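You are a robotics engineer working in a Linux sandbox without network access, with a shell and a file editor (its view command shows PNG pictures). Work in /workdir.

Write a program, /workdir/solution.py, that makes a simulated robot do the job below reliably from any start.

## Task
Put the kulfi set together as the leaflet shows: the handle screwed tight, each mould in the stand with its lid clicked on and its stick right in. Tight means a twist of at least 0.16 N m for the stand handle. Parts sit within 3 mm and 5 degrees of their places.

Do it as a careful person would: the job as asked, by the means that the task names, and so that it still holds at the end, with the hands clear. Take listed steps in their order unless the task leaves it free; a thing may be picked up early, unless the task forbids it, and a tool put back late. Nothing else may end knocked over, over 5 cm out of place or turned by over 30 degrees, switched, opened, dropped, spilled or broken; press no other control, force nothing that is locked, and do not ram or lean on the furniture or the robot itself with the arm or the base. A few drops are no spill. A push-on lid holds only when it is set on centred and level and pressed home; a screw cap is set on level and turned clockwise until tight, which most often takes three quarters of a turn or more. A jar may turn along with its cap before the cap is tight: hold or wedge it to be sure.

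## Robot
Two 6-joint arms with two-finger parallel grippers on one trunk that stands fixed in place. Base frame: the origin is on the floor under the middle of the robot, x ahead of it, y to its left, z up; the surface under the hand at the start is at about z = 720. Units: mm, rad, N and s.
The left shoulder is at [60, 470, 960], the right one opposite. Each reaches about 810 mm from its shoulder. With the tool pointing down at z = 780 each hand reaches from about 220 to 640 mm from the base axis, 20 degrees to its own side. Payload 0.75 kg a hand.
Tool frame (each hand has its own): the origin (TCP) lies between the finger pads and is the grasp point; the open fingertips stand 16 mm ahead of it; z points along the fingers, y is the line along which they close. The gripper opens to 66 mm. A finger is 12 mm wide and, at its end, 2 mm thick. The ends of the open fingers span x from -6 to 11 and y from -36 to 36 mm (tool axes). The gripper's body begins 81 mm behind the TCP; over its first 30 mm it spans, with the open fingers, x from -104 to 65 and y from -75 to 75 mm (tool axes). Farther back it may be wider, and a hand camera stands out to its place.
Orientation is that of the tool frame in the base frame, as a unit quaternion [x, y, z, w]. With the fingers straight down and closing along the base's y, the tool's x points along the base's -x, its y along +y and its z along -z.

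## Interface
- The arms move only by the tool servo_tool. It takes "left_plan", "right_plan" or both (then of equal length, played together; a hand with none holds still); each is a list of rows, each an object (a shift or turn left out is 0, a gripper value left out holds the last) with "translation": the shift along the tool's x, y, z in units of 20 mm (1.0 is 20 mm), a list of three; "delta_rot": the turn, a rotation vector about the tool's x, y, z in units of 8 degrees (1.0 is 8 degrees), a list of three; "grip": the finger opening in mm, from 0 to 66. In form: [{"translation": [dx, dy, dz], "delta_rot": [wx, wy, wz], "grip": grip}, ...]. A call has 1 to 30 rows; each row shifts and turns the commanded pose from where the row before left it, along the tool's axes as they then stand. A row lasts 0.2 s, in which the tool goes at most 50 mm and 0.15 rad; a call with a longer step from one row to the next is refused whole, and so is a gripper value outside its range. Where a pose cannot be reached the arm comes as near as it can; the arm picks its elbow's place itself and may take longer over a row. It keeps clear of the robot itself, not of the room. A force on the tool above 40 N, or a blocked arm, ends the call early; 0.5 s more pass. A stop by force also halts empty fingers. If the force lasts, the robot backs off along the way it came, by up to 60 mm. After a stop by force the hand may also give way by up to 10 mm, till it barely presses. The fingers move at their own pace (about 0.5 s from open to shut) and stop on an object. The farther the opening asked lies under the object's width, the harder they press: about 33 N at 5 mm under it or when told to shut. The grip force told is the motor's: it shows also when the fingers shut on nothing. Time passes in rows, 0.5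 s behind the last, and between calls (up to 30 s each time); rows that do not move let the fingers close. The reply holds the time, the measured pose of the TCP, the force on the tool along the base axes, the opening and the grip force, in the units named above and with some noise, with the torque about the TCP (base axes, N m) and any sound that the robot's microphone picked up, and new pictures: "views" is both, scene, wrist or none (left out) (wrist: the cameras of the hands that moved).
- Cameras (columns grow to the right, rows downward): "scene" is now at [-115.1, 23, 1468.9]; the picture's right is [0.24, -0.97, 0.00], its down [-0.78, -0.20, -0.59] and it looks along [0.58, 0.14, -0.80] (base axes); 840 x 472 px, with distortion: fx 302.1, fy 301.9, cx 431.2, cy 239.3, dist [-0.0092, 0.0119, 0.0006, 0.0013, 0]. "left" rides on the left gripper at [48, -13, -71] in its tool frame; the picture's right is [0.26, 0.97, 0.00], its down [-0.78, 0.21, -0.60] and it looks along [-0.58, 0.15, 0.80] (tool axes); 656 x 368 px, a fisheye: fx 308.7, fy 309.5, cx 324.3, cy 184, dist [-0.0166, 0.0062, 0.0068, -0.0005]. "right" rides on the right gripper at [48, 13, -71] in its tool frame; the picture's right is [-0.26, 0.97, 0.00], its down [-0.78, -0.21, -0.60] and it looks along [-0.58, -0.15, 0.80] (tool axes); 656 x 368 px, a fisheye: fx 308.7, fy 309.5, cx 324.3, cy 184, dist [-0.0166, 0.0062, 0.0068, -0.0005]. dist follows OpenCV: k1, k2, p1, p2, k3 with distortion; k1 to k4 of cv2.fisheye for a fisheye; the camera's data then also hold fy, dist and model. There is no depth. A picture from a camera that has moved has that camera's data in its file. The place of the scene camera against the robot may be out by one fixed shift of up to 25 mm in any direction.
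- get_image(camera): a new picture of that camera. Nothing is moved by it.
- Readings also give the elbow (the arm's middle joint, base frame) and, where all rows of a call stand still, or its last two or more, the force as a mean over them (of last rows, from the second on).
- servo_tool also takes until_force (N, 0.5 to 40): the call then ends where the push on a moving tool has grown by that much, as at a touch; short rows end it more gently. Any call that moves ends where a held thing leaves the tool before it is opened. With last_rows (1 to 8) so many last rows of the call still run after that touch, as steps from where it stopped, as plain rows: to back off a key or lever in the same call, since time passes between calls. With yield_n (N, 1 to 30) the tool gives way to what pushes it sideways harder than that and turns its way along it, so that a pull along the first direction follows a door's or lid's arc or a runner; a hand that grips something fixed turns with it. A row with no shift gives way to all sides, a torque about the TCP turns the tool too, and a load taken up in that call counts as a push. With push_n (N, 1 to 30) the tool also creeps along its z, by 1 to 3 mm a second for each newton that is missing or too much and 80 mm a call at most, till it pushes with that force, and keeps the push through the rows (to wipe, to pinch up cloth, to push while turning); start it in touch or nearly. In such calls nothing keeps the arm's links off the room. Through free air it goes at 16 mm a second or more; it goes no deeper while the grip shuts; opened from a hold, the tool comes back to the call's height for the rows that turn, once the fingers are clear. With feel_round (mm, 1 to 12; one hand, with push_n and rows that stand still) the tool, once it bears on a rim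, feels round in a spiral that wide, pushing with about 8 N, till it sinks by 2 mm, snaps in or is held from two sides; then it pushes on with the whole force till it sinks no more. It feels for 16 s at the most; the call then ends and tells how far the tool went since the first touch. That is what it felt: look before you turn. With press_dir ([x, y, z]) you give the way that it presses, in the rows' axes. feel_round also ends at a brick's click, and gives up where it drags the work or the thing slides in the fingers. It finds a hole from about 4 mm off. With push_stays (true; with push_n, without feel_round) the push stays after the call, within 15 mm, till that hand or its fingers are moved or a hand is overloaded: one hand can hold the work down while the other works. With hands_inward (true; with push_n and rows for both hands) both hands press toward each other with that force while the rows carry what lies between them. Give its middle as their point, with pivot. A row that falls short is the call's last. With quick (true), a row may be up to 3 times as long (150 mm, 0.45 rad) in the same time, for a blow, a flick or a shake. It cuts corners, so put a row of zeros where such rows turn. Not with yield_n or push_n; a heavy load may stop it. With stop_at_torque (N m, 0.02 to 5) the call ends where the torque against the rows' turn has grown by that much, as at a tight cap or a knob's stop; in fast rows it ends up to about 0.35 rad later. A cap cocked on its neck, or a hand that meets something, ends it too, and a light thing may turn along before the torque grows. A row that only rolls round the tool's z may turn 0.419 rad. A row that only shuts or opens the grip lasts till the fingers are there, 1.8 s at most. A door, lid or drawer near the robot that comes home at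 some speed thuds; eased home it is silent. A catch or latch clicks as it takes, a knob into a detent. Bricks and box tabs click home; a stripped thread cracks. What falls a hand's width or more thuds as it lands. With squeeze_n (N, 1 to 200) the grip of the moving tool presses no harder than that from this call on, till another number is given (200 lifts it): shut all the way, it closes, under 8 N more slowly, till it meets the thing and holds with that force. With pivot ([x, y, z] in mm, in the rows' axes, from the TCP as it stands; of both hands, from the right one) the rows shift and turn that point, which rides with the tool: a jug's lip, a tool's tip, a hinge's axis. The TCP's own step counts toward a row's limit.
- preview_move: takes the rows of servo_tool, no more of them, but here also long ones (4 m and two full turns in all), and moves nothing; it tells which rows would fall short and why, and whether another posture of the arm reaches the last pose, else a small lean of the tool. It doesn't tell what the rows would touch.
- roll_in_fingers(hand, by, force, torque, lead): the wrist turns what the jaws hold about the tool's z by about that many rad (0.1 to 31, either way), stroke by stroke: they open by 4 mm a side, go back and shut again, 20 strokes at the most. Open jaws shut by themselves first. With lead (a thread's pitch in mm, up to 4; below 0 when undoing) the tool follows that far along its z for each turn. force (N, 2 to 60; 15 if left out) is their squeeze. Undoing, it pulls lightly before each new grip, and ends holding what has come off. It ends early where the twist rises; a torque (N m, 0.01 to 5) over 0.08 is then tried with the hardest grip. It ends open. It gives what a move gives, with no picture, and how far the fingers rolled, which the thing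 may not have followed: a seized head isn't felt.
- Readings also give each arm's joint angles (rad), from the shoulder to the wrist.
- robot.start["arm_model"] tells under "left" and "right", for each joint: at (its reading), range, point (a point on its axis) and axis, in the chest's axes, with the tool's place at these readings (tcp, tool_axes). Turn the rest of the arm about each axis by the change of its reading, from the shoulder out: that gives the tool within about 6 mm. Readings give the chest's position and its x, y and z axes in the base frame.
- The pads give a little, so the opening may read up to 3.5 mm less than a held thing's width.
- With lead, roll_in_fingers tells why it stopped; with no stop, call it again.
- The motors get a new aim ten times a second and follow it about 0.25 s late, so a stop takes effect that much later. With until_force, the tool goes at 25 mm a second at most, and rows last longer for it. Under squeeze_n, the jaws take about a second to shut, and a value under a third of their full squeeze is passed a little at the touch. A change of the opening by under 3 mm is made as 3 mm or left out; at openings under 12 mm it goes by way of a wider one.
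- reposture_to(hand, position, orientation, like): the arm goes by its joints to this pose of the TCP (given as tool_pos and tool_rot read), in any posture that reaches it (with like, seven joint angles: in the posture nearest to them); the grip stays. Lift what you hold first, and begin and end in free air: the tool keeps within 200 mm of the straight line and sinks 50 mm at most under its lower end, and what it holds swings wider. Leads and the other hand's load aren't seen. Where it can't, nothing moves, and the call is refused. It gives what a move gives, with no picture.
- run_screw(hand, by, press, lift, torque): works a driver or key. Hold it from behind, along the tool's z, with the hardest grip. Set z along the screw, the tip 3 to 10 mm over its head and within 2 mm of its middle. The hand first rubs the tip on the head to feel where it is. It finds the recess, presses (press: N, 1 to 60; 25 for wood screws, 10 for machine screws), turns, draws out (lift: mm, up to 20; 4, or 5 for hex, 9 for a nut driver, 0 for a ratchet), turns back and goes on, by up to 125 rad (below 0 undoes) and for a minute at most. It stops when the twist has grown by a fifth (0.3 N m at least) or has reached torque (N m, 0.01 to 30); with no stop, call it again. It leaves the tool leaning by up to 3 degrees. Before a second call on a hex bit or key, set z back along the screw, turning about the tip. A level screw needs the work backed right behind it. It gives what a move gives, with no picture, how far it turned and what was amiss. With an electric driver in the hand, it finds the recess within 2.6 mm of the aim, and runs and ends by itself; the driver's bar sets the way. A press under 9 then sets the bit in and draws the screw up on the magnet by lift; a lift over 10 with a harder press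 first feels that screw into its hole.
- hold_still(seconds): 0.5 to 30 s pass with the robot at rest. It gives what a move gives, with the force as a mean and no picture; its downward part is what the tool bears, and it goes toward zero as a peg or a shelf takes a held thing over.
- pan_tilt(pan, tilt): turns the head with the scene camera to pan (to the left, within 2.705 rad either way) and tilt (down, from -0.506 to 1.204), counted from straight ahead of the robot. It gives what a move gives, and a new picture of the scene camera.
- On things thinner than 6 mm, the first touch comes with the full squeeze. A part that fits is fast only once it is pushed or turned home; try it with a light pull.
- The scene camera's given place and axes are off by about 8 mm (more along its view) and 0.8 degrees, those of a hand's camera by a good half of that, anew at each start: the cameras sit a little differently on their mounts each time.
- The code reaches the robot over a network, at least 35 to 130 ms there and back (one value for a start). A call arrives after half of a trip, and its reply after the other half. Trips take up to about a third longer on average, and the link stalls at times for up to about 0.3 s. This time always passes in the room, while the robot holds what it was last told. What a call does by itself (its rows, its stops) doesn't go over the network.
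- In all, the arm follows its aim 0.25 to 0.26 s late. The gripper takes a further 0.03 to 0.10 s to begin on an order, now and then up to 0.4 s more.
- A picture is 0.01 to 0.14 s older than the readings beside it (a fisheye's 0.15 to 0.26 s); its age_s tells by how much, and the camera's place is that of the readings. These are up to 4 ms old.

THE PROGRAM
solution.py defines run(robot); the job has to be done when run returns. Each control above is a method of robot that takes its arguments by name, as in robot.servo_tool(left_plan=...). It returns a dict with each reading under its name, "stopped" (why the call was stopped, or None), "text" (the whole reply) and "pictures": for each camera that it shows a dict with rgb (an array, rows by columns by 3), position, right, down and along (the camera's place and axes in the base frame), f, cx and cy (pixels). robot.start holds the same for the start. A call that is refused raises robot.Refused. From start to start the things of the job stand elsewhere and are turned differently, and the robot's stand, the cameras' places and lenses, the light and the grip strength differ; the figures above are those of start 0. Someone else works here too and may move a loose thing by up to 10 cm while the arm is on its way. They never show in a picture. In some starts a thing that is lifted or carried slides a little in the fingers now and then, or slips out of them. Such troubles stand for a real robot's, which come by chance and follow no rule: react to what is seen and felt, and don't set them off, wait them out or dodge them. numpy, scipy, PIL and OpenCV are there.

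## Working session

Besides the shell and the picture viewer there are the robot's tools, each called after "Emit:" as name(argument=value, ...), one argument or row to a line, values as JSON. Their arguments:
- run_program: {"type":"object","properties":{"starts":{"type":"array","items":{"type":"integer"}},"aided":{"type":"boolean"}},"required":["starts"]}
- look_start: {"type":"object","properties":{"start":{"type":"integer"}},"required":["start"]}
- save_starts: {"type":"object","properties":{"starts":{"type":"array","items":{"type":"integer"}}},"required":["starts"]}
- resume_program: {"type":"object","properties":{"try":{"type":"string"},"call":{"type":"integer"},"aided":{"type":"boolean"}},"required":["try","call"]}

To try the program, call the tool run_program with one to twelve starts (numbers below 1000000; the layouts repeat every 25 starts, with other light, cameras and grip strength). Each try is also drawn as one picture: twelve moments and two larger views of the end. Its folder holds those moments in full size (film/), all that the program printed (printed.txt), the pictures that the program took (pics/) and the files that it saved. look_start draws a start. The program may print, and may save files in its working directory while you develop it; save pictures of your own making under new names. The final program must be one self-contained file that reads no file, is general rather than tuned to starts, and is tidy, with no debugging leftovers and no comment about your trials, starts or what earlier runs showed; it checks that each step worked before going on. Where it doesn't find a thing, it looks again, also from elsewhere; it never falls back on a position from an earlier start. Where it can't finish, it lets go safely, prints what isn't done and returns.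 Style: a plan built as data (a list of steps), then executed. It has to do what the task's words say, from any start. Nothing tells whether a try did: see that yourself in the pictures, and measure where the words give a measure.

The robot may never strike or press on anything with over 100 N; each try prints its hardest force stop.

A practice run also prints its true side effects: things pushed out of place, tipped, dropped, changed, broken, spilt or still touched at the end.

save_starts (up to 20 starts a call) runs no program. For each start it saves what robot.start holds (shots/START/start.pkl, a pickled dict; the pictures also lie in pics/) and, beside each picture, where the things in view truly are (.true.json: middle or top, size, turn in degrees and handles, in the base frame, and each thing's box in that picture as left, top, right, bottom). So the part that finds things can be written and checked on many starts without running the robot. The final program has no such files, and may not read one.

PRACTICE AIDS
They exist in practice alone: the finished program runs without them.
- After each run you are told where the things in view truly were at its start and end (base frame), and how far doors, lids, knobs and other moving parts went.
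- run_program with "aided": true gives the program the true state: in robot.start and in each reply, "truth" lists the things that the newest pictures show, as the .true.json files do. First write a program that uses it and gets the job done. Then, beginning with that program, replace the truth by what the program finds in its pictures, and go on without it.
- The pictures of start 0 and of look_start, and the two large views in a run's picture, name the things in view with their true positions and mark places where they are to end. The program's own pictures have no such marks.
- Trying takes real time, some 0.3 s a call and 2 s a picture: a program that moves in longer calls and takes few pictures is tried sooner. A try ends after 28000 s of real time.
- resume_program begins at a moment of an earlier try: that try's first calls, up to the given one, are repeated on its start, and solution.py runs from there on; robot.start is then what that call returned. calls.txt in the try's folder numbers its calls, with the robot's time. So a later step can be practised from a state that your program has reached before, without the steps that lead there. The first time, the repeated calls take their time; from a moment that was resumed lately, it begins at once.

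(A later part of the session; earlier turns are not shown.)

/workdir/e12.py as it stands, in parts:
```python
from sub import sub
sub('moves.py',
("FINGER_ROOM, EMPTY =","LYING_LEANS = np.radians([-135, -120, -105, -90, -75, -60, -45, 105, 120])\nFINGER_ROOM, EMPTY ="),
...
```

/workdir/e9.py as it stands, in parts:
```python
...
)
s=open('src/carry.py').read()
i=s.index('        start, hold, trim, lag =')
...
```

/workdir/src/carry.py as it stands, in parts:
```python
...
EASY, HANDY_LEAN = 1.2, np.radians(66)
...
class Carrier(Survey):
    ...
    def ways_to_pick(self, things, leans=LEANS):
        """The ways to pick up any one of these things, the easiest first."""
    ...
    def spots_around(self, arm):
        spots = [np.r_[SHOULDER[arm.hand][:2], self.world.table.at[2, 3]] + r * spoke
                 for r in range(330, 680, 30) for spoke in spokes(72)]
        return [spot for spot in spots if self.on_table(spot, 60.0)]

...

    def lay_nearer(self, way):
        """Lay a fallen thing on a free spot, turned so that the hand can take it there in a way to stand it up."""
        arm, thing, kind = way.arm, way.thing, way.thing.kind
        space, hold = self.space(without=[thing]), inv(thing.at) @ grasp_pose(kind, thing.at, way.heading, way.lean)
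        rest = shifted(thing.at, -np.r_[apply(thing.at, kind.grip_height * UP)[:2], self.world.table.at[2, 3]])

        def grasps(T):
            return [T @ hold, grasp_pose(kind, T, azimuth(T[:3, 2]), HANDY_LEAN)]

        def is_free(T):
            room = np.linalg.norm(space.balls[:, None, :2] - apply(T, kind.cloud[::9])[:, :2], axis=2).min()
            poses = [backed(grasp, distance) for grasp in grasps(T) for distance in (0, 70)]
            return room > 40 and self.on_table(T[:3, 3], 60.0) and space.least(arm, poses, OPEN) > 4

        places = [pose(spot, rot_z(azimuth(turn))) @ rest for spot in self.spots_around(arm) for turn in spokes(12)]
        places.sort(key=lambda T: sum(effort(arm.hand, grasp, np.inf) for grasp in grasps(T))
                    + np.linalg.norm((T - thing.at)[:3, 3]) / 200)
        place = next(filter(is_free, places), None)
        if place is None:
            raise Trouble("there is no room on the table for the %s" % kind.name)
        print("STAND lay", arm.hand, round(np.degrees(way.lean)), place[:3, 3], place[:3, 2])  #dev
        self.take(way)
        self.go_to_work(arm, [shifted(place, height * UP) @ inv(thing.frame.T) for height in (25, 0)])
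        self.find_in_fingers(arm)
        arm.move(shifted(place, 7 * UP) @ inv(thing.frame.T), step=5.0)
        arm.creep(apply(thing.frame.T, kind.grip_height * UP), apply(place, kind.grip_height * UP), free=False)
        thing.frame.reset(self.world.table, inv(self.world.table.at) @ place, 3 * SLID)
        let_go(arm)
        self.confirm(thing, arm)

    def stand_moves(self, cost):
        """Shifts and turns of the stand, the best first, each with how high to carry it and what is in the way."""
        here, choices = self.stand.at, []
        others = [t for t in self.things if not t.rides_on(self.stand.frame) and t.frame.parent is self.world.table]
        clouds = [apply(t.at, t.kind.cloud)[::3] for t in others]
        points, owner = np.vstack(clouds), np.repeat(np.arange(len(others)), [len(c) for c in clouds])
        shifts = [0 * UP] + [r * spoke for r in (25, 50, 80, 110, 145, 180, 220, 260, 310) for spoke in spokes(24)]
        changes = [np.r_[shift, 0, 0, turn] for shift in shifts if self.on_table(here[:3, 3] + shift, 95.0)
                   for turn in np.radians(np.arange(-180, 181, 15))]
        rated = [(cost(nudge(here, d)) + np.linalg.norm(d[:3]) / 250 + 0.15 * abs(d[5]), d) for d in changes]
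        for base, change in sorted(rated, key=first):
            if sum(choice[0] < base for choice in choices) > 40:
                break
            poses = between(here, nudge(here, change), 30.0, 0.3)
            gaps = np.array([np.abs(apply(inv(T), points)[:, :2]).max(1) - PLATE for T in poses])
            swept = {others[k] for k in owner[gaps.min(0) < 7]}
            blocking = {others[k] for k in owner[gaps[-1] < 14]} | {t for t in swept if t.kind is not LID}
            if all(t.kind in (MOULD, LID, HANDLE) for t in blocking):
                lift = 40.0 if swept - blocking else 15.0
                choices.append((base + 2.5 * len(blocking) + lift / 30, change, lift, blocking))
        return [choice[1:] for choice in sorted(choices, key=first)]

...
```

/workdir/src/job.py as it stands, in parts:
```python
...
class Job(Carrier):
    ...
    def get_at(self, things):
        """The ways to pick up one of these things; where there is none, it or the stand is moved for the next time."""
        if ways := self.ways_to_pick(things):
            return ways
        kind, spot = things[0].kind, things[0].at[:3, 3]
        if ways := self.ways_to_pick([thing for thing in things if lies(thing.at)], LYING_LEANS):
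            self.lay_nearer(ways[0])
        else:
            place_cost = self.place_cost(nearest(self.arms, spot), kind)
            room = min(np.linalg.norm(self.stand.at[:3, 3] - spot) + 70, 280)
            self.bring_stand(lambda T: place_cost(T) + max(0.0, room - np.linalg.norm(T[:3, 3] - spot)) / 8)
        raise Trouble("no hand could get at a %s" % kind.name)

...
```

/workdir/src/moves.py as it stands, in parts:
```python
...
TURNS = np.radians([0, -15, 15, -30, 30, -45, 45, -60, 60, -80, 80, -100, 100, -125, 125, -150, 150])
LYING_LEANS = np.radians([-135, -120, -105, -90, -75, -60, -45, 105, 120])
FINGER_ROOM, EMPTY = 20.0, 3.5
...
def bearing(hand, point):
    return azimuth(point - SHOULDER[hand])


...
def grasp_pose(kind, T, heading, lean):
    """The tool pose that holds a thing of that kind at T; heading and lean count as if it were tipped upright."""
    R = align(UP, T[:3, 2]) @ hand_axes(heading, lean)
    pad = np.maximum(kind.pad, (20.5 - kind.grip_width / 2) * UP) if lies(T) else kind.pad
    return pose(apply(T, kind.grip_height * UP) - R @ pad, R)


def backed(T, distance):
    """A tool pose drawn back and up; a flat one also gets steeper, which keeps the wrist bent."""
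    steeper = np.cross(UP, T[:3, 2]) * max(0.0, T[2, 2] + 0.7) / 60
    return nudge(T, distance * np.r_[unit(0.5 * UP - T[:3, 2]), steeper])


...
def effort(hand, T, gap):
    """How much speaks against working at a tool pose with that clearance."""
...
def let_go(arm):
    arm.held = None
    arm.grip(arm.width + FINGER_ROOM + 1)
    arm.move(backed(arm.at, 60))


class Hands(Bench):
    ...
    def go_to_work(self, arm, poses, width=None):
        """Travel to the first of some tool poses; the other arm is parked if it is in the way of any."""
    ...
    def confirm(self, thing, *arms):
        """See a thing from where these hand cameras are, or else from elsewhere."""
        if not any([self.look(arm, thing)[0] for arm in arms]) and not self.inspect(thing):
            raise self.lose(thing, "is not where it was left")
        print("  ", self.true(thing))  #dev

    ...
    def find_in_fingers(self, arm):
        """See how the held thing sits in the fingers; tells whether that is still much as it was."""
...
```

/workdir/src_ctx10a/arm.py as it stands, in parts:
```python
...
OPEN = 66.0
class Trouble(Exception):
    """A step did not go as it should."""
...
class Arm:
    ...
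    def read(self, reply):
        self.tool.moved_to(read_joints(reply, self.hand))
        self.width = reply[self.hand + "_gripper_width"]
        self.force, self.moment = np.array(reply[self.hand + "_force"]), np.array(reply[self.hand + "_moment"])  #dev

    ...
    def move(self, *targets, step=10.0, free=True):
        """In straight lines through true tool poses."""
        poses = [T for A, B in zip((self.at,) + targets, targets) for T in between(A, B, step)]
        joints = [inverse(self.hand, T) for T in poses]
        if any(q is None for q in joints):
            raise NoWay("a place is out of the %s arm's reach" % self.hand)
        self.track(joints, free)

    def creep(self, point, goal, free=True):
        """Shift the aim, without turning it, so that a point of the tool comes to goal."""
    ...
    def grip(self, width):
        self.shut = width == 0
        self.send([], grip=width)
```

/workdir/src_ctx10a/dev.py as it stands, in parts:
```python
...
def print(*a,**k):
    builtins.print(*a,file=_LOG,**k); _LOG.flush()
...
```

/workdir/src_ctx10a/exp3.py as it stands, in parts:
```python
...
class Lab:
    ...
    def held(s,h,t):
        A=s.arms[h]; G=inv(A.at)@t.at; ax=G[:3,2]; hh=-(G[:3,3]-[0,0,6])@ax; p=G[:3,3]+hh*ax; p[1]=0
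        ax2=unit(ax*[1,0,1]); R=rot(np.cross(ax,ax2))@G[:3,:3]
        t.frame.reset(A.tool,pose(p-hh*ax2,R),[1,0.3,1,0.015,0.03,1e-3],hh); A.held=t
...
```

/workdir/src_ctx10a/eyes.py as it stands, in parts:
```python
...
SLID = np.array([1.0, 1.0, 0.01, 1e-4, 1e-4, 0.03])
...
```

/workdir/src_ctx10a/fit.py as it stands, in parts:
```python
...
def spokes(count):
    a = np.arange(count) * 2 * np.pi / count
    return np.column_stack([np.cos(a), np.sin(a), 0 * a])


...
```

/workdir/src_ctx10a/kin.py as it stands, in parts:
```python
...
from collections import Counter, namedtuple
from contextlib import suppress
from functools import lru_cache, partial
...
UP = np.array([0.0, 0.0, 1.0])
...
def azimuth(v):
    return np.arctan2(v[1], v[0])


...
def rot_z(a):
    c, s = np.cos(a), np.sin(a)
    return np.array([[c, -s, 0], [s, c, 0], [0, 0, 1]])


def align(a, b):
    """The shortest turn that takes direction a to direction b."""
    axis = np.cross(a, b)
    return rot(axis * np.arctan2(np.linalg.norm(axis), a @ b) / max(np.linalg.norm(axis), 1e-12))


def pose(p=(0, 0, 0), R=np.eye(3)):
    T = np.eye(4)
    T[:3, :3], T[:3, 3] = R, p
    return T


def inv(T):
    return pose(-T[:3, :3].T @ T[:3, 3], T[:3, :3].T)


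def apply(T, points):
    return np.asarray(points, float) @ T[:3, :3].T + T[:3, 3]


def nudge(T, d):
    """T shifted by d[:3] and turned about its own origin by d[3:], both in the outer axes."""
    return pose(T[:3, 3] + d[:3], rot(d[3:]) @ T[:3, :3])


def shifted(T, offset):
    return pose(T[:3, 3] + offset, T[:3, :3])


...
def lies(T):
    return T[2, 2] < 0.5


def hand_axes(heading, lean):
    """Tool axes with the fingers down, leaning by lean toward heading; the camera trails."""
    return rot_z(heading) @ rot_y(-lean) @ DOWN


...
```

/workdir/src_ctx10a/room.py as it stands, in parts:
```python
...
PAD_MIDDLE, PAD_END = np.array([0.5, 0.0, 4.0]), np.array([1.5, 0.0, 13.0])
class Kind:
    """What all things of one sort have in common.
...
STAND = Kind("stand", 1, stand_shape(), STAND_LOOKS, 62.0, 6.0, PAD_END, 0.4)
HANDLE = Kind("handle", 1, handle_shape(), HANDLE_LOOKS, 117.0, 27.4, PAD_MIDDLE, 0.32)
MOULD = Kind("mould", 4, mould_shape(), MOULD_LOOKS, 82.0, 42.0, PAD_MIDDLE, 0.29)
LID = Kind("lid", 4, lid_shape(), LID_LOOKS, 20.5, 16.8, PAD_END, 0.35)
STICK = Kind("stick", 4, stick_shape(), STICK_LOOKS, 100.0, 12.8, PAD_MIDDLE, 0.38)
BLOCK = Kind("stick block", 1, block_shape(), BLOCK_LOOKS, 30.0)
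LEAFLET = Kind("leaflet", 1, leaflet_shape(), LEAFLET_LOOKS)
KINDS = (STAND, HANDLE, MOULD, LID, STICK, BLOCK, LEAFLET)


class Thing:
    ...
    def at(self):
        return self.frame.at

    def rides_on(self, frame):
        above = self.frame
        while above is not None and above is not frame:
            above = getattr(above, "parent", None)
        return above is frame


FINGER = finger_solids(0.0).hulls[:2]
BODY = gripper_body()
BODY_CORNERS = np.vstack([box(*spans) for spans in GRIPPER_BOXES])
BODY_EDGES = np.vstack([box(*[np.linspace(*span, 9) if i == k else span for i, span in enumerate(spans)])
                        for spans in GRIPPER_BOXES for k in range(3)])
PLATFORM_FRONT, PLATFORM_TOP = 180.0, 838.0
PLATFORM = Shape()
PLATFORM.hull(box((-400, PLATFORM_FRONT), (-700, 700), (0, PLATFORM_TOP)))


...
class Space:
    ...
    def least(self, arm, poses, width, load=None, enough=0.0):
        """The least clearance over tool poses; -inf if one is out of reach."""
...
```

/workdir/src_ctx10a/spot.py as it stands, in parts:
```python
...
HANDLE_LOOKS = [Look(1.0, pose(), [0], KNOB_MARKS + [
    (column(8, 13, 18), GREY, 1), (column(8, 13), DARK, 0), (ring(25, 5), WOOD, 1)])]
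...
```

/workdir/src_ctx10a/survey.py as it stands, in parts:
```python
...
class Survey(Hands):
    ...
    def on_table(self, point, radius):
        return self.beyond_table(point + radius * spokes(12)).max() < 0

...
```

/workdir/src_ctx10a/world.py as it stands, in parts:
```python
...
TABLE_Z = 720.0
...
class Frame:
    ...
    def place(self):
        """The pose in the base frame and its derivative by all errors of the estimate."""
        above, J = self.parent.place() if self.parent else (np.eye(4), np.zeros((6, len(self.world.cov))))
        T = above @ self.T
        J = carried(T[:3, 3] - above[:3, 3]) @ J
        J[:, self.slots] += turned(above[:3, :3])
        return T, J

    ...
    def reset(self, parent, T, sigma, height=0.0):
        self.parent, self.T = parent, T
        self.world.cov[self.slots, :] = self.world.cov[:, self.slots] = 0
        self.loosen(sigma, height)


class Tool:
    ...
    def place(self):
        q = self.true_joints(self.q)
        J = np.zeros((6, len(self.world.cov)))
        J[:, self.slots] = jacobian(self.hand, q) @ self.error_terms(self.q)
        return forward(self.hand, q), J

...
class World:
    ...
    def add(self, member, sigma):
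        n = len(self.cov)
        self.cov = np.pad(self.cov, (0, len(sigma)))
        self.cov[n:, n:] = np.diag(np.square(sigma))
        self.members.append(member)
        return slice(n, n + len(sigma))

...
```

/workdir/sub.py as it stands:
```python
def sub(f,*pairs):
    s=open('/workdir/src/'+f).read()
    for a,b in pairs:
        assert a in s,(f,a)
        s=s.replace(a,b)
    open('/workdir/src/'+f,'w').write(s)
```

```bash
cd /workdir && grep -n "^import\|^from" src/kin.py && cat > e13.py <<'E'
from sub import sub
sub('kin.py',("from contextlib import suppress","from contextlib import contextmanager, suppress"))
sub('moves.py',
("np.radians([-135, -120, -105, -90, -75, -60, -45, 105, 120])","np.radians([*range(-135, -30, 15), *range(45, 150, 15)])"),
("""    R = align(UP, T[:3, 2]) @ hand_axes(heading, lean)
    pad = np.maximum(kind.pad, (20.5 - kind.grip_width / 2) * UP) if lies(T) else kind.pad
    return pose(apply(T, kind.grip_height * UP) - R @ pad, R)
""","""    R, point = align(UP, T[:3, 2]) @ hand_axes(heading, lean), apply(T, kind.grip_height * UP)
    pad = np.maximum(kind.pad, (TABLE_Z + 20.5 - point[2]) * UP) if lies(T) else kind.pad
    return pose(point - R @ pad, R)
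"""),
)
sub('room.py',
("KINDS = (STAND, HANDLE, MOULD, LID, STICK, BLOCK, LEAFLET)\n","""KINDS = (STAND, HANDLE, MOULD, LID, STICK, BLOCK, LEAFLET)
HANDLE_BY_SHAFT = Kind("handle", 1, HANDLE.shape, HANDLE_LOOKS, 45.0, 10.0, PAD_MIDDLE, HANDLE.support)
"""),
("""        return above is frame
""",'''        return above is frame

    @contextmanager
    def handled_lying(self):
        """For this while a handle is gripped by its shaft, which lies nearer to where it stood than its knob."""
        kind = self.kind
        self.kind = HANDLE_BY_SHAFT if kind is HANDLE else kind
        try:
            yield
        finally:
            self.kind = kind
'''),
)
s=open('src/carry.py').read()
a,b=s.index("    def lay_nearer("),s.index("    def stand_moves(")
s=s[:a]+'''    def handy_place(self, way, kind):
        """A free pose to lay a thing at that is held that way, where it can be taken so as to stand it up; or None."""
        arm, thing = way.arm, way.thing
        hold = inv(thing.at) @ grasp_pose(thing.kind, thing.at, way.heading, way.lean)
        rest = shifted(thing.at, -np.r_[apply(thing.at, kind.grip_height * UP)[:2], self.world.table.at[2, 3]])
        space = self.space(without=[thing])

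        def grasps(T):
            return [T @ hold, grasp_pose(kind, T, azimuth(T[:3, 2]), HANDY_LEAN)]

        def cost(T):
            shift = np.linalg.norm((T - thing.at)[:3, 3])
            return shift / 200 + sum(effort(arm.hand, grasp, np.inf) for grasp in grasps(T))

        def is_free(T):
            room = np.linalg.norm(space.balls[:, None, :2] - apply(T, kind.cloud[::9])[:, :2], axis=2).min()
            poses = [backed(grasp, distance) for grasp in grasps(T) for distance in (0, 70)]
            return room > 40 and self.on_table(T[:3, 3], 60.0) and space.least(arm, poses, OPEN) > 4

        places = [pose(spot, rot_z(azimuth(turn))) @ rest for spot in self.spots_around(arm) for turn in spokes(12)]
        return next(filter(is_free, sorted(places, key=cost)), None)

    def lay_handy(self, thing):
        """Move a thing that has fallen over to a handy place; tells whether there was a way to do that."""
        kind = thing.kind
        with thing.handled_lying():
            for way in self.ways_to_pick([thing], LYING_LEANS)[:3]:
                if (place := self.handy_place(way, kind)) is not None:
                    print("STAND lay", way.arm.hand, round(np.degrees(way.lean)), place[:3, 3], place[:3, 2])  #dev
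                    former = thing.at
                    self.take(way)
                    try:
                        self.lay_down(way.arm, place)
                    except NoWay:
                        self.lay_down(way.arm, former)
                    self.confirm(thing, way.arm)
                    return True
        return False

    def lay_down(self, arm, place):
        thing, point = arm.held, arm.held.kind.grip_height * UP
        self.go_to_work(arm, [shifted(place, height * UP) @ inv(thing.frame.T) for height in (25, 0)])
        self.find_in_fingers(arm)
        arm.move(shifted(place, 7 * UP) @ inv(thing.frame.T), step=5.0)
        arm.creep(apply(thing.frame.T, point), apply(place, point), free=False)
        thing.frame.reset(self.world.table, inv(self.world.table.at) @ place, 3 * SLID)
        let_go(arm)

'''+s[b:]
open('src/carry.py','w').write(s)
sub('job.py',
("""        if ways := self.ways_to_pick([thing for thing in things if lies(thing.at)], LYING_LEANS):
            self.lay_nearer(ways[0])
        else:
""","""        if not any(lies(thing.at) and self.lay_handy(thing) for thing in things):
"""))
E
python3 e13.py && cat > src/exp18.py <<'E'
_take=Carrier.take; _DONE=set()
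def take(J,way):
    _take(J,way); k=way.thing.kind; arm=way.arm
    if k in TOPPLE and k not in _DONE and not lies(way.thing.at):
        _DONE.add(k); out=bearing(arm.hand,arm.at[:3,3])+(0,0.9,-0.9)[int(J.robot.start['left_tool_pos'][0]*10)%3]
        for tilt in (0.4,0.3,0.2):
            with suppress(NoWay):
                arm.move(nudge(arm.at,np.r_[-20*UP-15*np.array([np.cos(out),np.sin(out),0]),tilt*np.array([-np.sin(out),np.cos(out),0])]),step=5.0); break
        print('PROVOKED',k.name,J.robot.n); arm.grip(60); arm.move(backed(arm.at,40)); arm.grip(0)
        raise Trouble('dropped')
Carrier.take=take
_plan=make_plan
TOPPLE=(HANDLE,)
def make_plan(job): return _plan(job)[:2]
E
./mk.sh dev; export OMP_NUM_THREADS=1 OPENBLAS_NUM_THREADS=1; time (echo 1 2 5 6 7 12 | xargs -P 2 -n 1 timeout 100 python3 dry2.py h 2>&1 | sed 's/set the handle on the stand: //g; s/STAND way[^|]*|//g' | cut -c1-330)
```

```text
4:from these fits where the things are and how far the arms' readings are off. One hand works while the other one
7:from collections import Counter, namedtuple
8:from contextlib import suppress
9:from functools import lru_cache, partial
11:import cv2
12:import numpy as np
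13:from scipy.ndimage import map_coordinates
14:from scipy.sparse.csgraph import dijkstra
15:from scipy.spatial import ConvexHull
16:from scipy.spatial.transform import Rotation
== 2 cpu 10 robot 190 pics 50
STAND topple [610.   7.] 298 | STAND lay L 120 [533.96 311.24 732.89] [0.04 1.   0.01] | TROUBLE 37 t 98.0 no hand could get at a handle | STAND [489. -39.] [-72.5  125.57  -0.79] 15.0 ['mould'] |  handle L 53 1.2 all 3.4 | handle L 53 1.2 all 3.4
== 7 cpu 7 robot 167 pics 44
STAND topple [580. -94.] 265 | STAND [457. -30.] [-95.26  55.    -0.26] 15.0 [] |  TROUBLE 37 t 94.2 no hand could get at a handle | handle R 81 5.2 all 10.6 | STAND [362.64  26.29] [-12.94 -48.3    0.26] 15.0 [] |  handle R 81 5.2 all 9.5
== 12 cpu 8 robot 163 pics 44
STAND topple [374. 200.] 210 | STAND lay L 90 [408.8  411.29 732.89] [0.86 0.5  0.01] | TROUBLE 37 t 94.6 no hand could get at a handle | STAND [481.  12.] [-55.    95.26  -0.79] 15.0 [] |  handle L 53 0.7 all 3.2 | handle L 53 0.7 all 3.2
== 6 cpu 58 robot 179 pics 46
STAND topple [444. 385.] 128 | STAND [509.  46.] [-145.    0.    0.] 15.0 ['lid', 'mould'] |  TROUBLE 61 t 146.2 no hand could get at a handle | STAND [364.96  44.58] [-35.36  35.36   0.  ] 15.0 [] |  TROUBLE 73 t 168.2 no hand could get at a handle | TROUBLE 73 t 168.2 no hand could get at a handle | TROUBLE 73 t 168.2 no hand 
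real	2m38.183s
user	4m40.111s
sys	0m0.567s
```

```bash
cd /workdir && python3 - <<'E'
from sub import sub
sub('carry.py',
("""        space = self.space(without=[thing])

        def grasps(T):""","""        space, width = self.space(without=[thing]), thing.kind.grip_width + FINGER_ROOM
        taken = KDTree(space.balls[:, :2])

        def grasps(T):"""),
("""            room = np.linalg.norm(space.balls[:, None, :2] - apply(T, kind.cloud[::9])[:, :2], axis=2).min()
            poses = [backed(grasp, distance) for grasp in grasps(T) for distance in (0, 70)]
            return room > 40 and self.on_table(T[:3, 3], 60.0) and space.least(arm, poses, OPEN) > 4
""","""            return (taken.query(apply(T, kind.cloud[::9])[:, :2])[0].min() > 40 and self.on_table(T[:3, 3], 60.0)
                    and space.least(arm, [backed(grasp, by) for grasp in grasps(T) for by in (0, 70)], width) > 4)
"""))
sub('kin.py',("import ConvexHull\n","import ConvexHull, KDTree\n"))
E
./mk.sh dev; export OMP_NUM_THREADS=1 OPENBLAS_NUM_THREADS=1; time (echo 1 5 6 4 | xargs -P 2 -n 1 timeout 30 python3 dry2.py h 2>&1 | sed 's/set the handle on the stand: //g; s/STAND way[^|]*|//g' | cut -c1-330); ./mk.sh dev exp18
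```

```text
== 1 cpu 9 robot 152 pics 43
STAND topple [390. 146.] 206 | STAND lay L -90 [525.09 269.9  732.89] [0.07 1.   0.01] | TROUBLE 35 t 88.8 no hand could get at a handle | handle L 53 1.2 all 3.2 | STAND [402.  41.] [-35.36  35.36   0.  ] 15.0 [] |  handle L 53 1.2 all 3.6
== 5 cpu 11 robot 200 pics 49
STAND topple [650.  78.] 328 | STAND lay L 120 [501.48 329.11 732.89] [-0.89 -0.46  0.01] | TROUBLE 37 t 97.8 no hand could get at a handle | STAND [480. -99.] [-127.28  127.28    0.26] 15.0 ['mould'] |  handle L 66 1.2 all 4.5 | handle L 66 1.2 all 4.5
== 4 cpu 12 robot 122 pics 33
STAND topple [667. 145.] 59 | STAND [482. -86.] [-125.57   72.5     0.  ] 15.0 ['mould'] |  TROUBLE 48 t 111.6 no hand could get at a handle | TROUBLE 48 t 111.6 no hand could get at a handle | TROUBLE 48 t 111.6 no hand could get at a handle | TROUBLE 48 t 111.6 no hand could get at a handle | TROUBLE 48 t 111.6 no hand could g
== 6 cpu 15 robot 168 pics 43
STAND topple [444. 385.] 128 | STAND lay L 120 [510.9  470.6  732.89] [-0.14  0.99  0.01] | TROUBLE 37 t 100.2 no hand could get at a handle | STAND [509.  46.] [-28.47 106.25   0.  ] 15.0 [] |  handle L 53 1.1 all 3.2 | handle L 53 1.1 all 3.2
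real	0m24.937s
user	0m47.225s
sys	0m0.294s
```

Emit:
run_program(
  starts=[26,31,36,37,55,59],
  aided=true,
)

```text
start 26: the program ran to its end; ended at 250 s after 128 calls; force stops 0; side effects: none; picture: runs/042_start26/film.png
truly, at the start (base frame, mm): kulfi stand middle [402.0, 41.0, 754.0], turned -175.0 degrees; kulfi mould middle [354.0, 186.0, 765.0], turned 106.0 degrees; kulfi stick middle [561.0, -151.0, 785.0], turned -111.0 degrees; kulfi mould middle [314.0, 305.0, 765.0], turned -104.0 degrees; kulfi stick middle [543.0, -197.0, 785.0], turned -111.0 degrees; kulfi mould middle [431.0, 241.0, 765.0], turned 71.0 degrees; kulfi stick middle [525.0, -244.0, 785.0], turned -111.0 degrees; kulfi mould middle [376.0, 416.0, 765.0], turned 6.0 degrees; kulfi stick middle [506.0, -289.0, 785.0], turned -111.0 degrees; mould lid middle [256.0, -12.0, 731.0], turned -103.0 degrees; mould lid middle [279.0, -214.0, 731.0], turned -114.0 degrees; mould lid middle [313.0, -126.0, 731.0], turned -82.0 degrees; mould lid middle [401.0, -116.0, 731.0], turned -101.0 degrees; stand handle middle [503.0, 202.0, 785.0], turned -110.0 degrees; stick block middle [535.0, -219.0, 740.0], turned -111.0 degrees
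truly, at the end (base frame, mm): kulfi stand middle [364.0, 81.0, 754.0], turned -175.0 degrees; kulfi mould middle [354.0, 186.0, 765.0], turned 106.0 degrees; kulfi stick middle [561.0, -151.0, 785.0], turned -111.0 degrees; kulfi mould middle [314.0, 305.0, 765.0], turned -104.0 degrees; kulfi stick middle [543.0, -197.0, 785.0], turned -111.0 degrees; kulfi mould middle [431.0, 241.0, 765.0], turned 71.0 degrees; kulfi stick middle [525.0, -244.0, 785.0], turned -111.0 degrees; kulfi mould middle [376.0, 416.0, 765.0], turned 6.0 degrees; kulfi stick middle [506.0, -289.0, 785.0], turned -111.0 degrees; mould lid middle [256.0, -12.0, 731.0], turned -103.0 degrees; mould lid middle [279.0, -214.0, 731.0], turned -114.0 degrees; mould lid middle [313.0, -126.0, 731.0], turned -82.0 degrees; mould lid middle [401.0, -116.0, 731.0], turned -101.0 degrees; stand handle middle [364.0, 81.0, 844.0], turned -37.0 degrees; stick block middle [535.0, -219.0, 740.0], turned -111.0 degrees
TROUBLE 43 t 91.8 set the handle on the stand: dropped
TROUBLE 81 t 172.2 set the handle on the stand: no hand could get at a handle
The kulfi set is put together.

start 31: the program ran to its end; ended at 219 s after 114 calls; force stops 0; side effects: none; picture: runs/042_start31/film.png
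truly, at the start (base frame, mm): kulfi stand middle [509.0, 46.0, 754.0], turned 3.0 degrees; kulfi mould middle [371.0, 112.0, 765.0], turned 13.0 degrees; kulfi stick middle [490.0, -128.0, 785.0], turned -73.0 degrees; kulfi mould middle [392.0, 383.0, 765.0], turned -168.0 degrees; kulfi stick middle [505.0, -176.0, 785.0], turned -73.0 degrees; kulfi mould middle [447.0, 263.0, 765.0], turned -162.0 degrees; kulfi stick middle [519.0, -224.0, 785.0], turned -73.0 degrees; kulfi mould middle [500.0, 369.0, 765.0], turned 129.0 degrees; kulfi stick middle [531.0, -271.0, 785.0], turned -73.0 degrees; mould lid middle [312.0, 28.0, 731.0], turned -94.0 degrees; mould lid middle [244.0, -125.0, 731.0], turned -123.0 degrees; mould lid middle [365.0, -72.0, 731.0], turned -100.0 degrees; mould lid middle [368.0, -154.0, 731.0], turned -81.0 degrees; stand handle middle [522.0, 286.0, 785.0], turned -128.0 degrees; stick block middle [511.0, -199.0, 740.0], turned -73.0 degrees
truly, at the end (base frame, mm): kulfi stand middle [481.0, 153.0, 754.0], turned 4.0 degrees; kulfi mould middle [371.0, 112.0, 765.0], turned 13.0 degrees; kulfi stick middle [490.0, -128.0, 785.0], turned -73.0 degrees; kulfi mould middle [392.0, 383.0, 765.0], turned -168.0 degrees; kulfi stick middle [505.0, -176.0, 785.0], turned -73.0 degrees; kulfi mould middle [447.0, 263.0, 765.0], turned -162.0 degrees; kulfi stick middle [519.0, -224.0, 785.0], turned -73.0 degrees; kulfi mould middle [502.0, 374.0, 765.0], turned 125.0 degrees; kulfi stick middle [531.0, -271.0, 785.0], turned -73.0 degrees; mould lid middle [312.0, 28.0, 731.0], turned -94.0 degrees; mould lid middle [244.0, -125.0, 731.0], turned -123.0 degrees; mould lid middle [365.0, -72.0, 731.0], turned -100.0 degrees; mould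 lid middle [368.0, -154.0, 731.0], turned -81.0 degrees; stand handle middle [481.0, 153.0, 844.0], turned -101.0 degrees; leaflet middle [743.0, 126.0, 853.0], turned -104.0 degrees; stick block middle [511.0, -199.0, 740.0], turned -73.0 degrees
TROUBLE 54 t 103.7 set the handle on the stand: dropped
TROUBLE 74 t 145.5 set the handle on the stand: the handle is not where it was
The kulfi set is put together.

start 36: the program ran to its end; ended at 218 s after 120 calls; force stops 0; side effects: none; picture: runs/042_start36/film.png
truly, at the start (base frame, mm): kulfi stand middle [427.0, 50.0, 754.0], turned -16.0 degrees; kulfi mould middle [297.0, 171.0, 765.0], turned -174.0 degrees; kulfi stick middle [690.0, -51.0, 785.0], turned -93.0 degrees; kulfi mould middle [409.0, 226.0, 765.0], turned -62.0 degrees; kulfi stick middle [687.0, -101.0, 785.0], turned -93.0 degrees; kulfi mould middle [593.0, 119.0, 765.0], turned 179.0 degrees; kulfi stick middle [684.0, -151.0, 785.0], turned -93.0 degrees; kulfi mould middle [496.0, 313.0, 765.0], turned -121.0 degrees; kulfi stick middle [679.0, -200.0, 785.0], turned -93.0 degrees; mould lid middle [356.0, -162.0, 731.0], turned -83.0 degrees; mould lid middle [417.0, -255.0, 731.0], turned -81.0 degrees; mould lid middle [427.0, -121.0, 731.0], turned -103.0 degrees; mould lid middle [511.0, -250.0, 731.0], turned -115.0 degrees; stand handle middle [551.0, 196.0, 785.0], turned -117.0 degrees; stick block middle [685.0, -125.0, 740.0], turned -93.0 degrees
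truly, at the end (base frame, mm): kulfi stand middle [389.0, 88.0, 754.0], turned -15.0 degrees; kulfi mould middle [297.0, 171.0, 765.0], turned -174.0 degrees; kulfi stick middle [690.0, -51.0, 785.0], turned -93.0 degrees; kulfi mould middle [409.0, 226.0, 765.0], turned -62.0 degrees; kulfi stick middle [687.0, -101.0, 785.0], turned -93.0 degrees; kulfi mould middle [593.0, 119.0, 765.0], turned 179.0 degrees; kulfi stick middle [684.0, -151.0, 785.0], turned -93.0 degrees; kulfi mould middle [496.0, 313.0, 765.0], turned -121.0 degrees; kulfi stick middle [679.0, -200.0, 785.0], turned -93.0 degrees; mould lid middle [356.0, -162.0, 731.0], turned -83.0 degrees; mould lid middle [417.0, -255.0, 731.0], turned -81.0 degrees; mould lid middle [427.0, -121.0, 731.0], turned -103.0 degrees; mould lid middle [511.0, -250.0, 731.0], turned -115.0 degrees; stand handle middle [389.0, 88.0, 844.0], turned 145.0 degrees
TROUBLE 36 t 74.0 set the handle on the stand: dropped
TROUBLE 73 t 143.4 set the handle on the stand: no hand could get at a handle
The kulfi set is put together.

start 37: the program ran to its end; ended at 365 s after 149 calls; force stops 0; side effects: none; picture: runs/042_start37/film.png
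truly, at the start (base frame, mm): kulfi stand middle [481.0, 12.0, 754.0], turned -42.0 degrees; kulfi mould middle [309.0, 133.0, 765.0], turned -151.0 degrees; kulfi stick middle [692.0, -137.0, 785.0], turned -90.0 degrees; kulfi mould middle [358.0, 239.0, 765.0], turned -163.0 degrees; kulfi stick middle [693.0, -187.0, 785.0], turned -90.0 degrees; kulfi mould middle [576.0, 225.0, 765.0], turned -107.0 degrees; kulfi stick middle [693.0, -237.0, 785.0], turned -90.0 degrees; kulfi mould middle [499.0, 340.0, 765.0], turned 44.0 degrees; kulfi stick middle [691.0, -286.0, 785.0], turned -90.0 degrees; mould lid middle [317.0, -31.0, 731.0], turned -87.0 degrees; mould lid middle [381.0, -201.0, 731.0], turned -106.0 degrees; mould lid middle [551.0, -143.0, 731.0], turned -75.0 degrees; mould lid middle [481.0, -225.0, 731.0], turned -68.0 degrees; stand handle middle [483.0, 263.0, 785.0], turned -111.0 degrees; stick block middle [692.0, -211.0, 740.0], turned -90.0 degrees
truly, at the end (base frame, mm): kulfi stand middle [426.0, 107.0, 754.0], turned -12.0 degrees; kulfi mould middle [309.0, 133.0, 765.0], turned -151.0 degrees; kulfi stick middle [692.0, -137.0, 785.0], turned -90.0 degrees; kulfi mould middle [358.0, 239.0, 765.0], turned -163.0 degrees; kulfi stick middle [693.0, -187.0, 785.0], turned -90.0 degrees; kulfi mould middle [576.0, 225.0, 765.0], turned -107.0 degrees; kulfi stick middle [693.0, -237.0, 785.0], turned -90.0 degrees; kulfi mould middle [374.0, 424.0, 737.0], turned 96.0 degrees; kulfi stick middle [691.0, -286.0, 785.0], turned -90.0 degrees; mould lid middle [317.0, -31.0, 731.0], turned -87.0 degrees; mould lid middle [381.0, -201.0, 731.0], turned -106.0 degrees; mould lid middle [551.0, -143.0, 731.0], turned -75.0 degrees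; mould lid middle [481.0, -225.0, 731.0], turned -68.0 degrees; stand handle middle [426.0, 107.0, 844.0], turned -29.0 degrees
TROUBLE 61 t 110.1 set the handle on the stand: dropped
TROUBLE 120 t 319.5 set the handle on the stand: no hand could get at a handle
The kulfi set is put together.

start 55: the program ran to its end; ended at 312 s after 184 calls; force stops 0; side effects: none; picture: runs/042_start55/film.png
truly, at the start (base frame, mm): kulfi stand middle [480.0, -99.0, 754.0], turned 149.0 degrees; kulfi mould middle [328.0, -9.0, 765.0], turned -109.0 degrees; kulfi stick middle [636.0, -157.0, 785.0], turned -99.0 degrees; kulfi mould middle [350.0, 144.0, 765.0], turned -166.0 degrees; kulfi stick middle [629.0, -206.0, 785.0], turned -99.0 degrees; kulfi mould middle [509.0, 68.0, 765.0], turned -60.0 degrees; kulfi stick middle [621.0, -256.0, 785.0], turned -99.0 degrees; kulfi mould middle [452.0, 163.0, 765.0], turned 8.0 degrees; kulfi stick middle [612.0, -304.0, 785.0], turned -99.0 degrees; mould lid middle [314.0, -199.0, 731.0], turned -90.0 degrees; mould lid middle [297.0, -321.0, 731.0], turned -102.0 degrees; mould lid middle [377.0, -248.0, 731.0], turned -95.0 degrees; mould lid middle [460.0, -351.0, 731.0], turned -91.0 degrees; stand handle middle [544.0, 146.0, 785.0], turned -75.0 degrees; stick block middle [625.0, -229.0, 740.0], turned -99.0 degrees
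truly, at the end (base frame, mm): kulfi stand middle [356.0, 19.0, 754.0], turned 85.0 degrees; kulfi mould middle [301.0, -127.0, 765.0], turned -114.0 degrees; kulfi stick middle [636.0, -157.0, 785.0], turned -99.0 degrees; kulfi mould middle [350.0, 144.0, 765.0], turned -166.0 degrees; kulfi stick middle [629.0, -206.0, 785.0], turned -99.0 degrees; kulfi mould middle [509.0, 68.0, 765.0], turned -60.0 degrees; kulfi stick middle [621.0, -256.0, 785.0], turned -99.0 degrees; kulfi mould middle [452.0, 163.0, 765.0], turned 8.0 degrees; kulfi stick middle [612.0, -304.0, 785.0], turned -99.0 degrees; mould lid middle [314.0, -199.0, 731.0], turned -90.0 degrees; mould lid middle [297.0, -321.0, 731.0], turned -102.0 degrees; mould lid middle [377.0, -248.0, 731.0], turned -95.0 degrees; mould lid middle [460.0, -351.0, 731.0], turned -91.0 degrees; stand handle middle [356.0, 19.0, 844.0], turned -177.0 degrees; stick block middle [625.0, -229.0, 740.0], turned -99.0 degrees; leaflet middle [804.0, -79.0, 853.0], turned -98.0 degrees
TROUBLE 44 t 89.3 set the handle on the stand: the stand is not where it was
TROUBLE 87 t 157.6 set the handle on the stand: dropped
TROUBLE 88 t 158.6 find all the parts: a place is out of the left arm's reach
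TROUBLE 135 t 227.2 set the handle on the stand: no hand could get at a handle
TROUBLE 140 t 234.6 set the handle on the stand: the handle is not where it was
The kulfi set is put together.

start 59: the program ran to its end; ended at 307 s after 172 calls; force stops 0; side effects: none; picture: runs/042_start59/film.png
truly, at the start (base frame, mm): kulfi stand middle [454.0, -2.0, 754.0], turned 69.0 degrees; kulfi mould middle [302.0, 48.0, 765.0], turned -20.0 degrees; kulfi stick middle [604.0, -204.0, 785.0], turned -102.0 degrees; kulfi mould middle [316.0, 309.0, 765.0], turned -141.0 degrees; kulfi stick middle [594.0, -253.0, 785.0], turned -102.0 degrees; kulfi mould middle [317.0, 168.0, 765.0], turned -87.0 degrees; kulfi stick middle [583.0, -302.0, 785.0], turned -102.0 degrees; kulfi mould middle [508.0, 326.0, 765.0], turned -24.0 degrees; kulfi stick middle [571.0, -349.0, 785.0], turned -102.0 degrees; mould lid middle [302.0, -81.0, 731.0], turned -94.0 degrees; mould lid middle [255.0, -192.0, 731.0], turned -100.0 degrees; mould lid middle [421.0, -146.0, 731.0], turned -108.0 degrees; mould lid middle [361.0, -297.0, 731.0], turned -101.0 degrees; stand handle middle [508.0, 188.0, 785.0], turned -85.0 degrees; stick block middle [588.0, -276.0, 740.0], turned -102.0 degrees
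truly, at the end (base frame, mm): kulfi stand middle [415.0, 68.0, 754.0], turned 83.0 degrees; kulfi mould middle [302.0, 48.0, 765.0], turned -20.0 degrees; kulfi stick middle [604.0, -204.0, 785.0], turned -102.0 degrees; kulfi mould middle [316.0, 309.0, 765.0], turned -141.0 degrees; kulfi stick middle [594.0, -253.0, 785.0], turned -102.0 degrees; kulfi mould middle [317.0, 168.0, 765.0], turned -87.0 degrees; kulfi stick middle [583.0, -302.0, 785.0], turned -102.0 degrees; kulfi mould middle [508.0, 326.0, 765.0], turned -24.0 degrees; kulfi stick middle [571.0, -349.0, 785.0], turned -102.0 degrees; mould lid middle [302.0, -81.0, 731.0], turned -94.0 degrees; mould lid middle [255.0, -192.0, 731.0], turned -100.0 degrees; mould lid middle [421.0, -146.0, 731.0], turned -108.0 degrees; mould lid middle [361.0, -297.0, 731.0], turned -101.0 degrees; stand handle middle [415.0, 68.0, 844.0], turned 76.0 degrees; stick block middle [588.0, -276.0, 740.0], turned -102.0 degrees
TROUBLE 63 t 110.7 set the handle on the stand: dropped
TROUBLE 75 t 142.6 set the handle on the stand: the handle is not where it was
TROUBLE 102 t 182.6 set the handle on the stand: stopped in row 5 (left hand): the held thing left the tool; the commanded pose is
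TROUBLE 136 t 244.6 set the handle on the stand: the handle does not go in
TROUBLE 151 t 265.0 set the handle on the stand: the handle does not go in
The kulfi set is put together.
```

```bash
cd /workdir; for s in 31 55 59; do echo == $s; grep -B5 "TROUBLE.*\(handle is not where\|left the tool\)" runs/042_start$s/log.txt | cut -c1-170; done; grep -n "lower\|CHOOSE\|STAND lay" runs/042_start59/log.txt | cut -c1-120; echo == 37; sed -n '/PROVOKED/,$p' runs/042_start37/log.txt | grep -v "miss\|CHECK" | cut -c1-190 | head -50
```

```text
== 31
  CHECKPOINT s01 call 69 t 137.8
CHOOSE handle left lean 90 pick 3.3 all 8.4
CHOOSE handle left lean 90 pick 3.3 all 8.4
  look 72 left handle n51 s0.45-0.11 x2 | 
  look 74 left handle!! n53 s0.42-0.10 x2; handle!! n53 s0.45-0.18 x0; handle!! n53 s0.43-0.20 x0 | 
TROUBLE 74 t 145.5 set the handle on the stand: the handle is not where it was
== 55
  CHECKPOINT s01 call 135 t 227.2
CHOOSE handle left lean 53 pick 1.2 all 3.3
CHOOSE handle left lean 53 pick 1.2 all 3.3
  look 138 left handle n64 s0.60-0.10 x2 | 
  look 140 left handle!! n61 s0.39-0.09 x1; handle!! n61 s0.40-0.17 x3; handle!! n61 s0.32-0.18 x0 | 
TROUBLE 140 t 234.6 set the handle on the stand: the handle is not where it was
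== 59
  spot handle 5 ('TRUE', [518.0, 172.0, 733.0], -127.0, 89, [712.0, 754.0], 'est', [519.2, 171.8, 731.8], 89.7)
  look 72 left stand n872 s0.65-0.02 x3 | 
  CHECKPOINT s01 call 72 t 134.4
STAND lay left -105 [411.29 220.6  731.95] [0.13 0.99 0.01]
  look 75 left stand!! n579 s0.72-0.03 x30; handle!! n74 s0.30-0.09 x13; handle!! n75 s0.50-0.15 x2; handle!! n75 s0.38-0.16 x0 | 
TROUBLE 75 t 142.6 set the handle on the stand: the handle is not where it was
--
  look 97 left handle!! n52 s0.20-0.19 x5; handle!! n52 s0.19-0.18 x7; handle!! n63 s0.21-0.17 x20 | 
  look 98 left handle!! n68 s0.22-0.13 x3; handle!! n73 s0.17-0.15 x13; handle!! n55 s0.31-0.17 x8 | 
  look 99 left  | 
  look 100 left handle!! n30 s0.39-0.25 x16; handle!! n25 s0.40-0.28 x20 | 
  EXTRA 101 {'stopped in row 5 (left hand)': 'the held thing left the tool; the commanded pose is now the measured one'}
TROUBLE 102 t 182.6 set the handle on the stand: stopped in row 5 (left hand): the held thing left the tool; the commanded pose is now the measured one
52:CHOOSE handle left lean 12 pick 0.0 all 0.0
65:STAND lay left -105 [411.29 220.6  731.95] [0.13 0.99 0.01]
72:STAND lay left 75 [407.07 302.21 732.81] [ 0.39 -0.92  0.01]
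92:CHOOSE handle left lean 90 pick 5.6 all 10.7
93:CHOOSE handle left lean 90 pick 5.6 all 10.7
107:    lower -1.5 [-0.   -0.56  0.08] [ 1.5 -1.6  3.2]
108:    lower -4 [ 0.6  -1.2  -0.55] [-0.8 -0.8  5.6]
120:    lower -1.5 [ 1.23 -0.18  0.57] [-1.4  0.9  3.4]
121:    lower -4 [ 0.67 -1.21  0.6 ] [-8.9  5.7  7.6]
133:    lower -1.5 [-0.19 -0.28 -0.08] [-4.2 12.5  3.7]
134:    lower -4 [ 0.41 -0.88 -4.96] [-2.7 11.9  4.5]
135:    lower -9.499999999999998 [ 0.95 -1.82 -7.26] [ 2.9 -6.2  3.9]
== 37
PROVOKED handle 58
TROUBLE 61 t 110.1 set the handle on the stand: dropped
the handle has slipped out of the fingers
  spot handle 4 ('TRUE', [479.0, 313.0, 733.0], 121.0, 89, [712.0, 754.0], 'est', [518.0, 581.9, 788.6], 0.1)
  look 70 left stand n850 s0.63-0.02 x5 | mould!!,n124,s0.13-0.00,x19
  look 72 left handle!! n124 s0.05-0.10 x1; handle!! n125 s0.05-0.10 x1; handle!! n124 s0.04-0.11 x0 | 
  look 74 left handle!! n122 s0.04-0.10 x0; handle!! n122 s0.04-0.10 x0; handle!! n118 s0.04-0.11 x1 | 
  spot handle 10 ('TRUE', [479.0, 313.0, 733.0], 121.0, 89, [712.0, 754.0], 'est', [676.1, 671.9, 737.7], 89.7)
  look 76 left handle!! n131 s0.11-0.11 x3; handle!! n130 s0.11-0.11 x1; handle!! n128 s0.16-0.13 x7 | 
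  look 78 left handle!! n125 s0.12-0.11 x4; handle!! n126 s0.13-0.11 x2; handle!! n127 s0.19-0.13 x5 | 
  spot handle 0 ('TRUE', [479.0, 313.0, 733.0], 121.0, 89, [712.0, 754.0], 'est', [282.0, 300.0, 788.2], 0.0)
  spot handle 1 ('TRUE', [479.0, 313.0, 733.0], 121.0, 89, [712.0, 754.0], 'est', [455.3, 405.3, 788.4], 0.0)
  spot handle 2 ('TRUE', [479.0, 313.0, 733.0], 121.0, 89, [712.0, 754.0], 'est', [450.0, -26.0, 788.1], 0.0)
  spot handle 3 ('TRUE', [479.0, 313.0, 733.0], 121.0, 89, [712.0, 754.0], 'est', [474.0, 386.0, 788.4], 0.0)
  spot handle 4 ('TRUE', [479.0, 313.0, 733.0], 121.0, 89, [712.0, 754.0], 'est', [192.0, 303.0, 788.2], 0.0)
  spot handle 7 ('TRUE', [479.0, 313.0, 733.0], 121.0, 89, [712.0, 754.0], 'est', [257.6, -2.3, 737.1], 89.7)
  spot handle 8 ('TRUE', [479.0, 313.0, 733.0], 121.0, 89, [712.0, 754.0], 'est', [258.4, 37.1, 737.1], 89.7)
  spot handle 9 ('TRUE', [479.0, 313.0, 733.0], 121.0, 89, [712.0, 754.0], 'est', [634.0, 392.0, 737.5], 89.6)
  spot handle 0 ('TRUE', [479.0, 313.0, 733.0], 121.0, 89, [712.0, 754.0], 'est', [462.0, -410.0, 787.8], 0.0)
  spot handle 1 ('TRUE', [479.0, 313.0, 733.0], 121.0, 89, [712.0, 754.0], 'est', [274.0, -310.0, 787.8], 0.0)
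  spot handle 2 ('TRUE', [479.0, 313.0, 733.0], 121.0, 89, [712.0, 754.0], 'est', [151.3, -353.4, 787.7], 0.0)
  spot handle 3 ('TRUE', [479.0, 313.0, 733.0], 121.0, 89, [712.0, 754.0], 'est', [890.0, 136.0, 788.4], 0.0)
  spot handle 4 ('TRUE', [479.0, 313.0, 733.0], 121.0, 89, [712.0, 754.0], 'est', [186.0, -224.8, 787.8], 0.0)
  spot handle 5 ('TRUE', [479.0, 313.0, 733.0], 121.0, 89, [712.0, 754.0], 'est', [263.9, 56.6, 737.1], 89.7)
  spot handle 6 ('TRUE', [479.0, 313.0, 733.0], 121.0, 89, [712.0, 754.0], 'est', [260.0, -22.3, 737.1], 89.6)
  spot handle 7 ('TRUE', [479.0, 313.0, 733.0], 121.0, 89, [712.0, 754.0], 'est', [261.8, 16.4, 737.1], 89.6)
  spot handle 8 ('TRUE', [479.0, 313.0, 733.0], 121.0, 89, [712.0, 754.0], 'est', [318.9, -206.9, 737.0], 89.7)
  spot handle 9 ('TRUE', [479.0, 313.0, 733.0], 121.0, 89, [712.0, 754.0], 'est', [265.8, 63.4, 737.2], 89.6)
  spot handle 2 ('TRUE', [479.0, 313.0, 733.0], 121.0, 89, [712.0, 754.0], 'est', [366.0, 528.0, 788.4], 0.0)
  spot handle 3 ('TRUE', [479.0, 313.0, 733.0], 121.0, 89, [712.0, 754.0], 'est', [330.0, 324.0, 788.3], 0.0)
  spot handle 4 ('TRUE', [479.0, 313.0, 733.0], 121.0, 89, [712.0, 754.0], 'est', [505.3, 555.3, 788.5], 0.0)
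  spot handle 5 ('TRUE', [479.0, 313.0, 733.0], 121.0, 89, [712.0, 754.0], 'est', [282.0, 522.6, 788.4], 0.0)
  spot handle 6 ('TRUE', [479.0, 313.0, 733.0], 121.0, 89, [712.0, 754.0], 'est', [276.8, 485.7, 737.4], 89.7)
  spot handle 7 ('TRUE', [479.0, 313.0, 733.0], 121.0, 89, [712.0, 754.0], 'est', [572.2, 673.6, 737.7], 89.6)
  spot handle 8 ('TRUE', [479.0, 313.0, 733.0], 121.0, 89, [712.0, 754.0], 'est', [429.9, 387.0, 737.4], 89.7)
  spot handle 9 ('TRUE', [479.0, 313.0, 733.0], 121.0, 89, [712.0, 754.0], 'est', [251.9, -338.0, 736.9], 89.7)
  spot handle 0 ('TRUE', [479.0, 313.0, 733.0], 121.0, 89, [712.0, 754.0], 'est', [318.0, -316.0, 787.8], 0.0)
  spot handle 1 ('TRUE', [479.0, 313.0, 733.0], 121.0, 89, [712.0, 754.0], 'est', [276.0, -518.0, 787.7], 0.0)
  spot handle 2 ('TRUE', [479.0, 313.0, 733.0], 121.0, 89, [712.0, 754.0], 'est', [462.0, -548.0, 787.7], 0.0)
  spot handle 3 ('TRUE', [479.0, 313.0, 733.0], 121.0, 89, [712.0, 754.0], 'est', [654.0, -362.0, 788.0], 0.0)
  spot handle 4 ('TRUE', [479.0, 313.0, 733.0], 121.0, 89, [712.0, 754.0], 'est', [350.0, -482.0, 787.7], 0.0)
  spot handle 5 ('TRUE', [479.0, 313.0, 733.0], 121.0, 89, [712.0, 754.0], 'est', [471.0, -612.3, 736.8], 89.6)
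  spot handle 7 ('TRUE', [479.0, 313.0, 733.0], 121.0, 89, [712.0, 754.0], 'est', [414.3, -377.1, 736.9], 89.6)
  spot handle 8 ('TRUE', [479.0, 313.0, 733.0], 121.0, 89, [712.0, 754.0], 'est', [491.8, -612.0, 736.8], 89.7)
  spot handle 9 ('TRUE', [479.0, 313.0, 733.0], 121.0, 89, [712.0, 754.0], 'est', [912.3, -420.5, 737.1], 89.6)
  spot handle 1 ('TRUE', [479.0, 313.0, 733.0], 121.0, 89, [712.0, 754.0], 'est', [652.0, 538.0, 788.6], 0.0)
  spot handle 4 ('TRUE', [479.0, 313.0, 733.0], 121.0, 89, [712.0, 754.0], 'est', [538.0, 328.0, 788.4], 0.0)
  spot handle 7 ('TRUE', [479.0, 313.0, 733.0], 121.0, 89, [712.0, 754.0], 'est', [545.4, 342.8, 737.5], 89.6)
  spot handle 9 ('TRUE', [479.0, 313.0, 733.0], 121.0, 89, [712.0, 754.0], 'est', [694.3, 670.8, 737.8], 89.6)
  spot handle 0 ('TRUE', [479.0, 313.0, 733.0], 121.0, 89, [712.0, 754.0], 'est', [378.0, -64.0, 788.0], 0.0)
```

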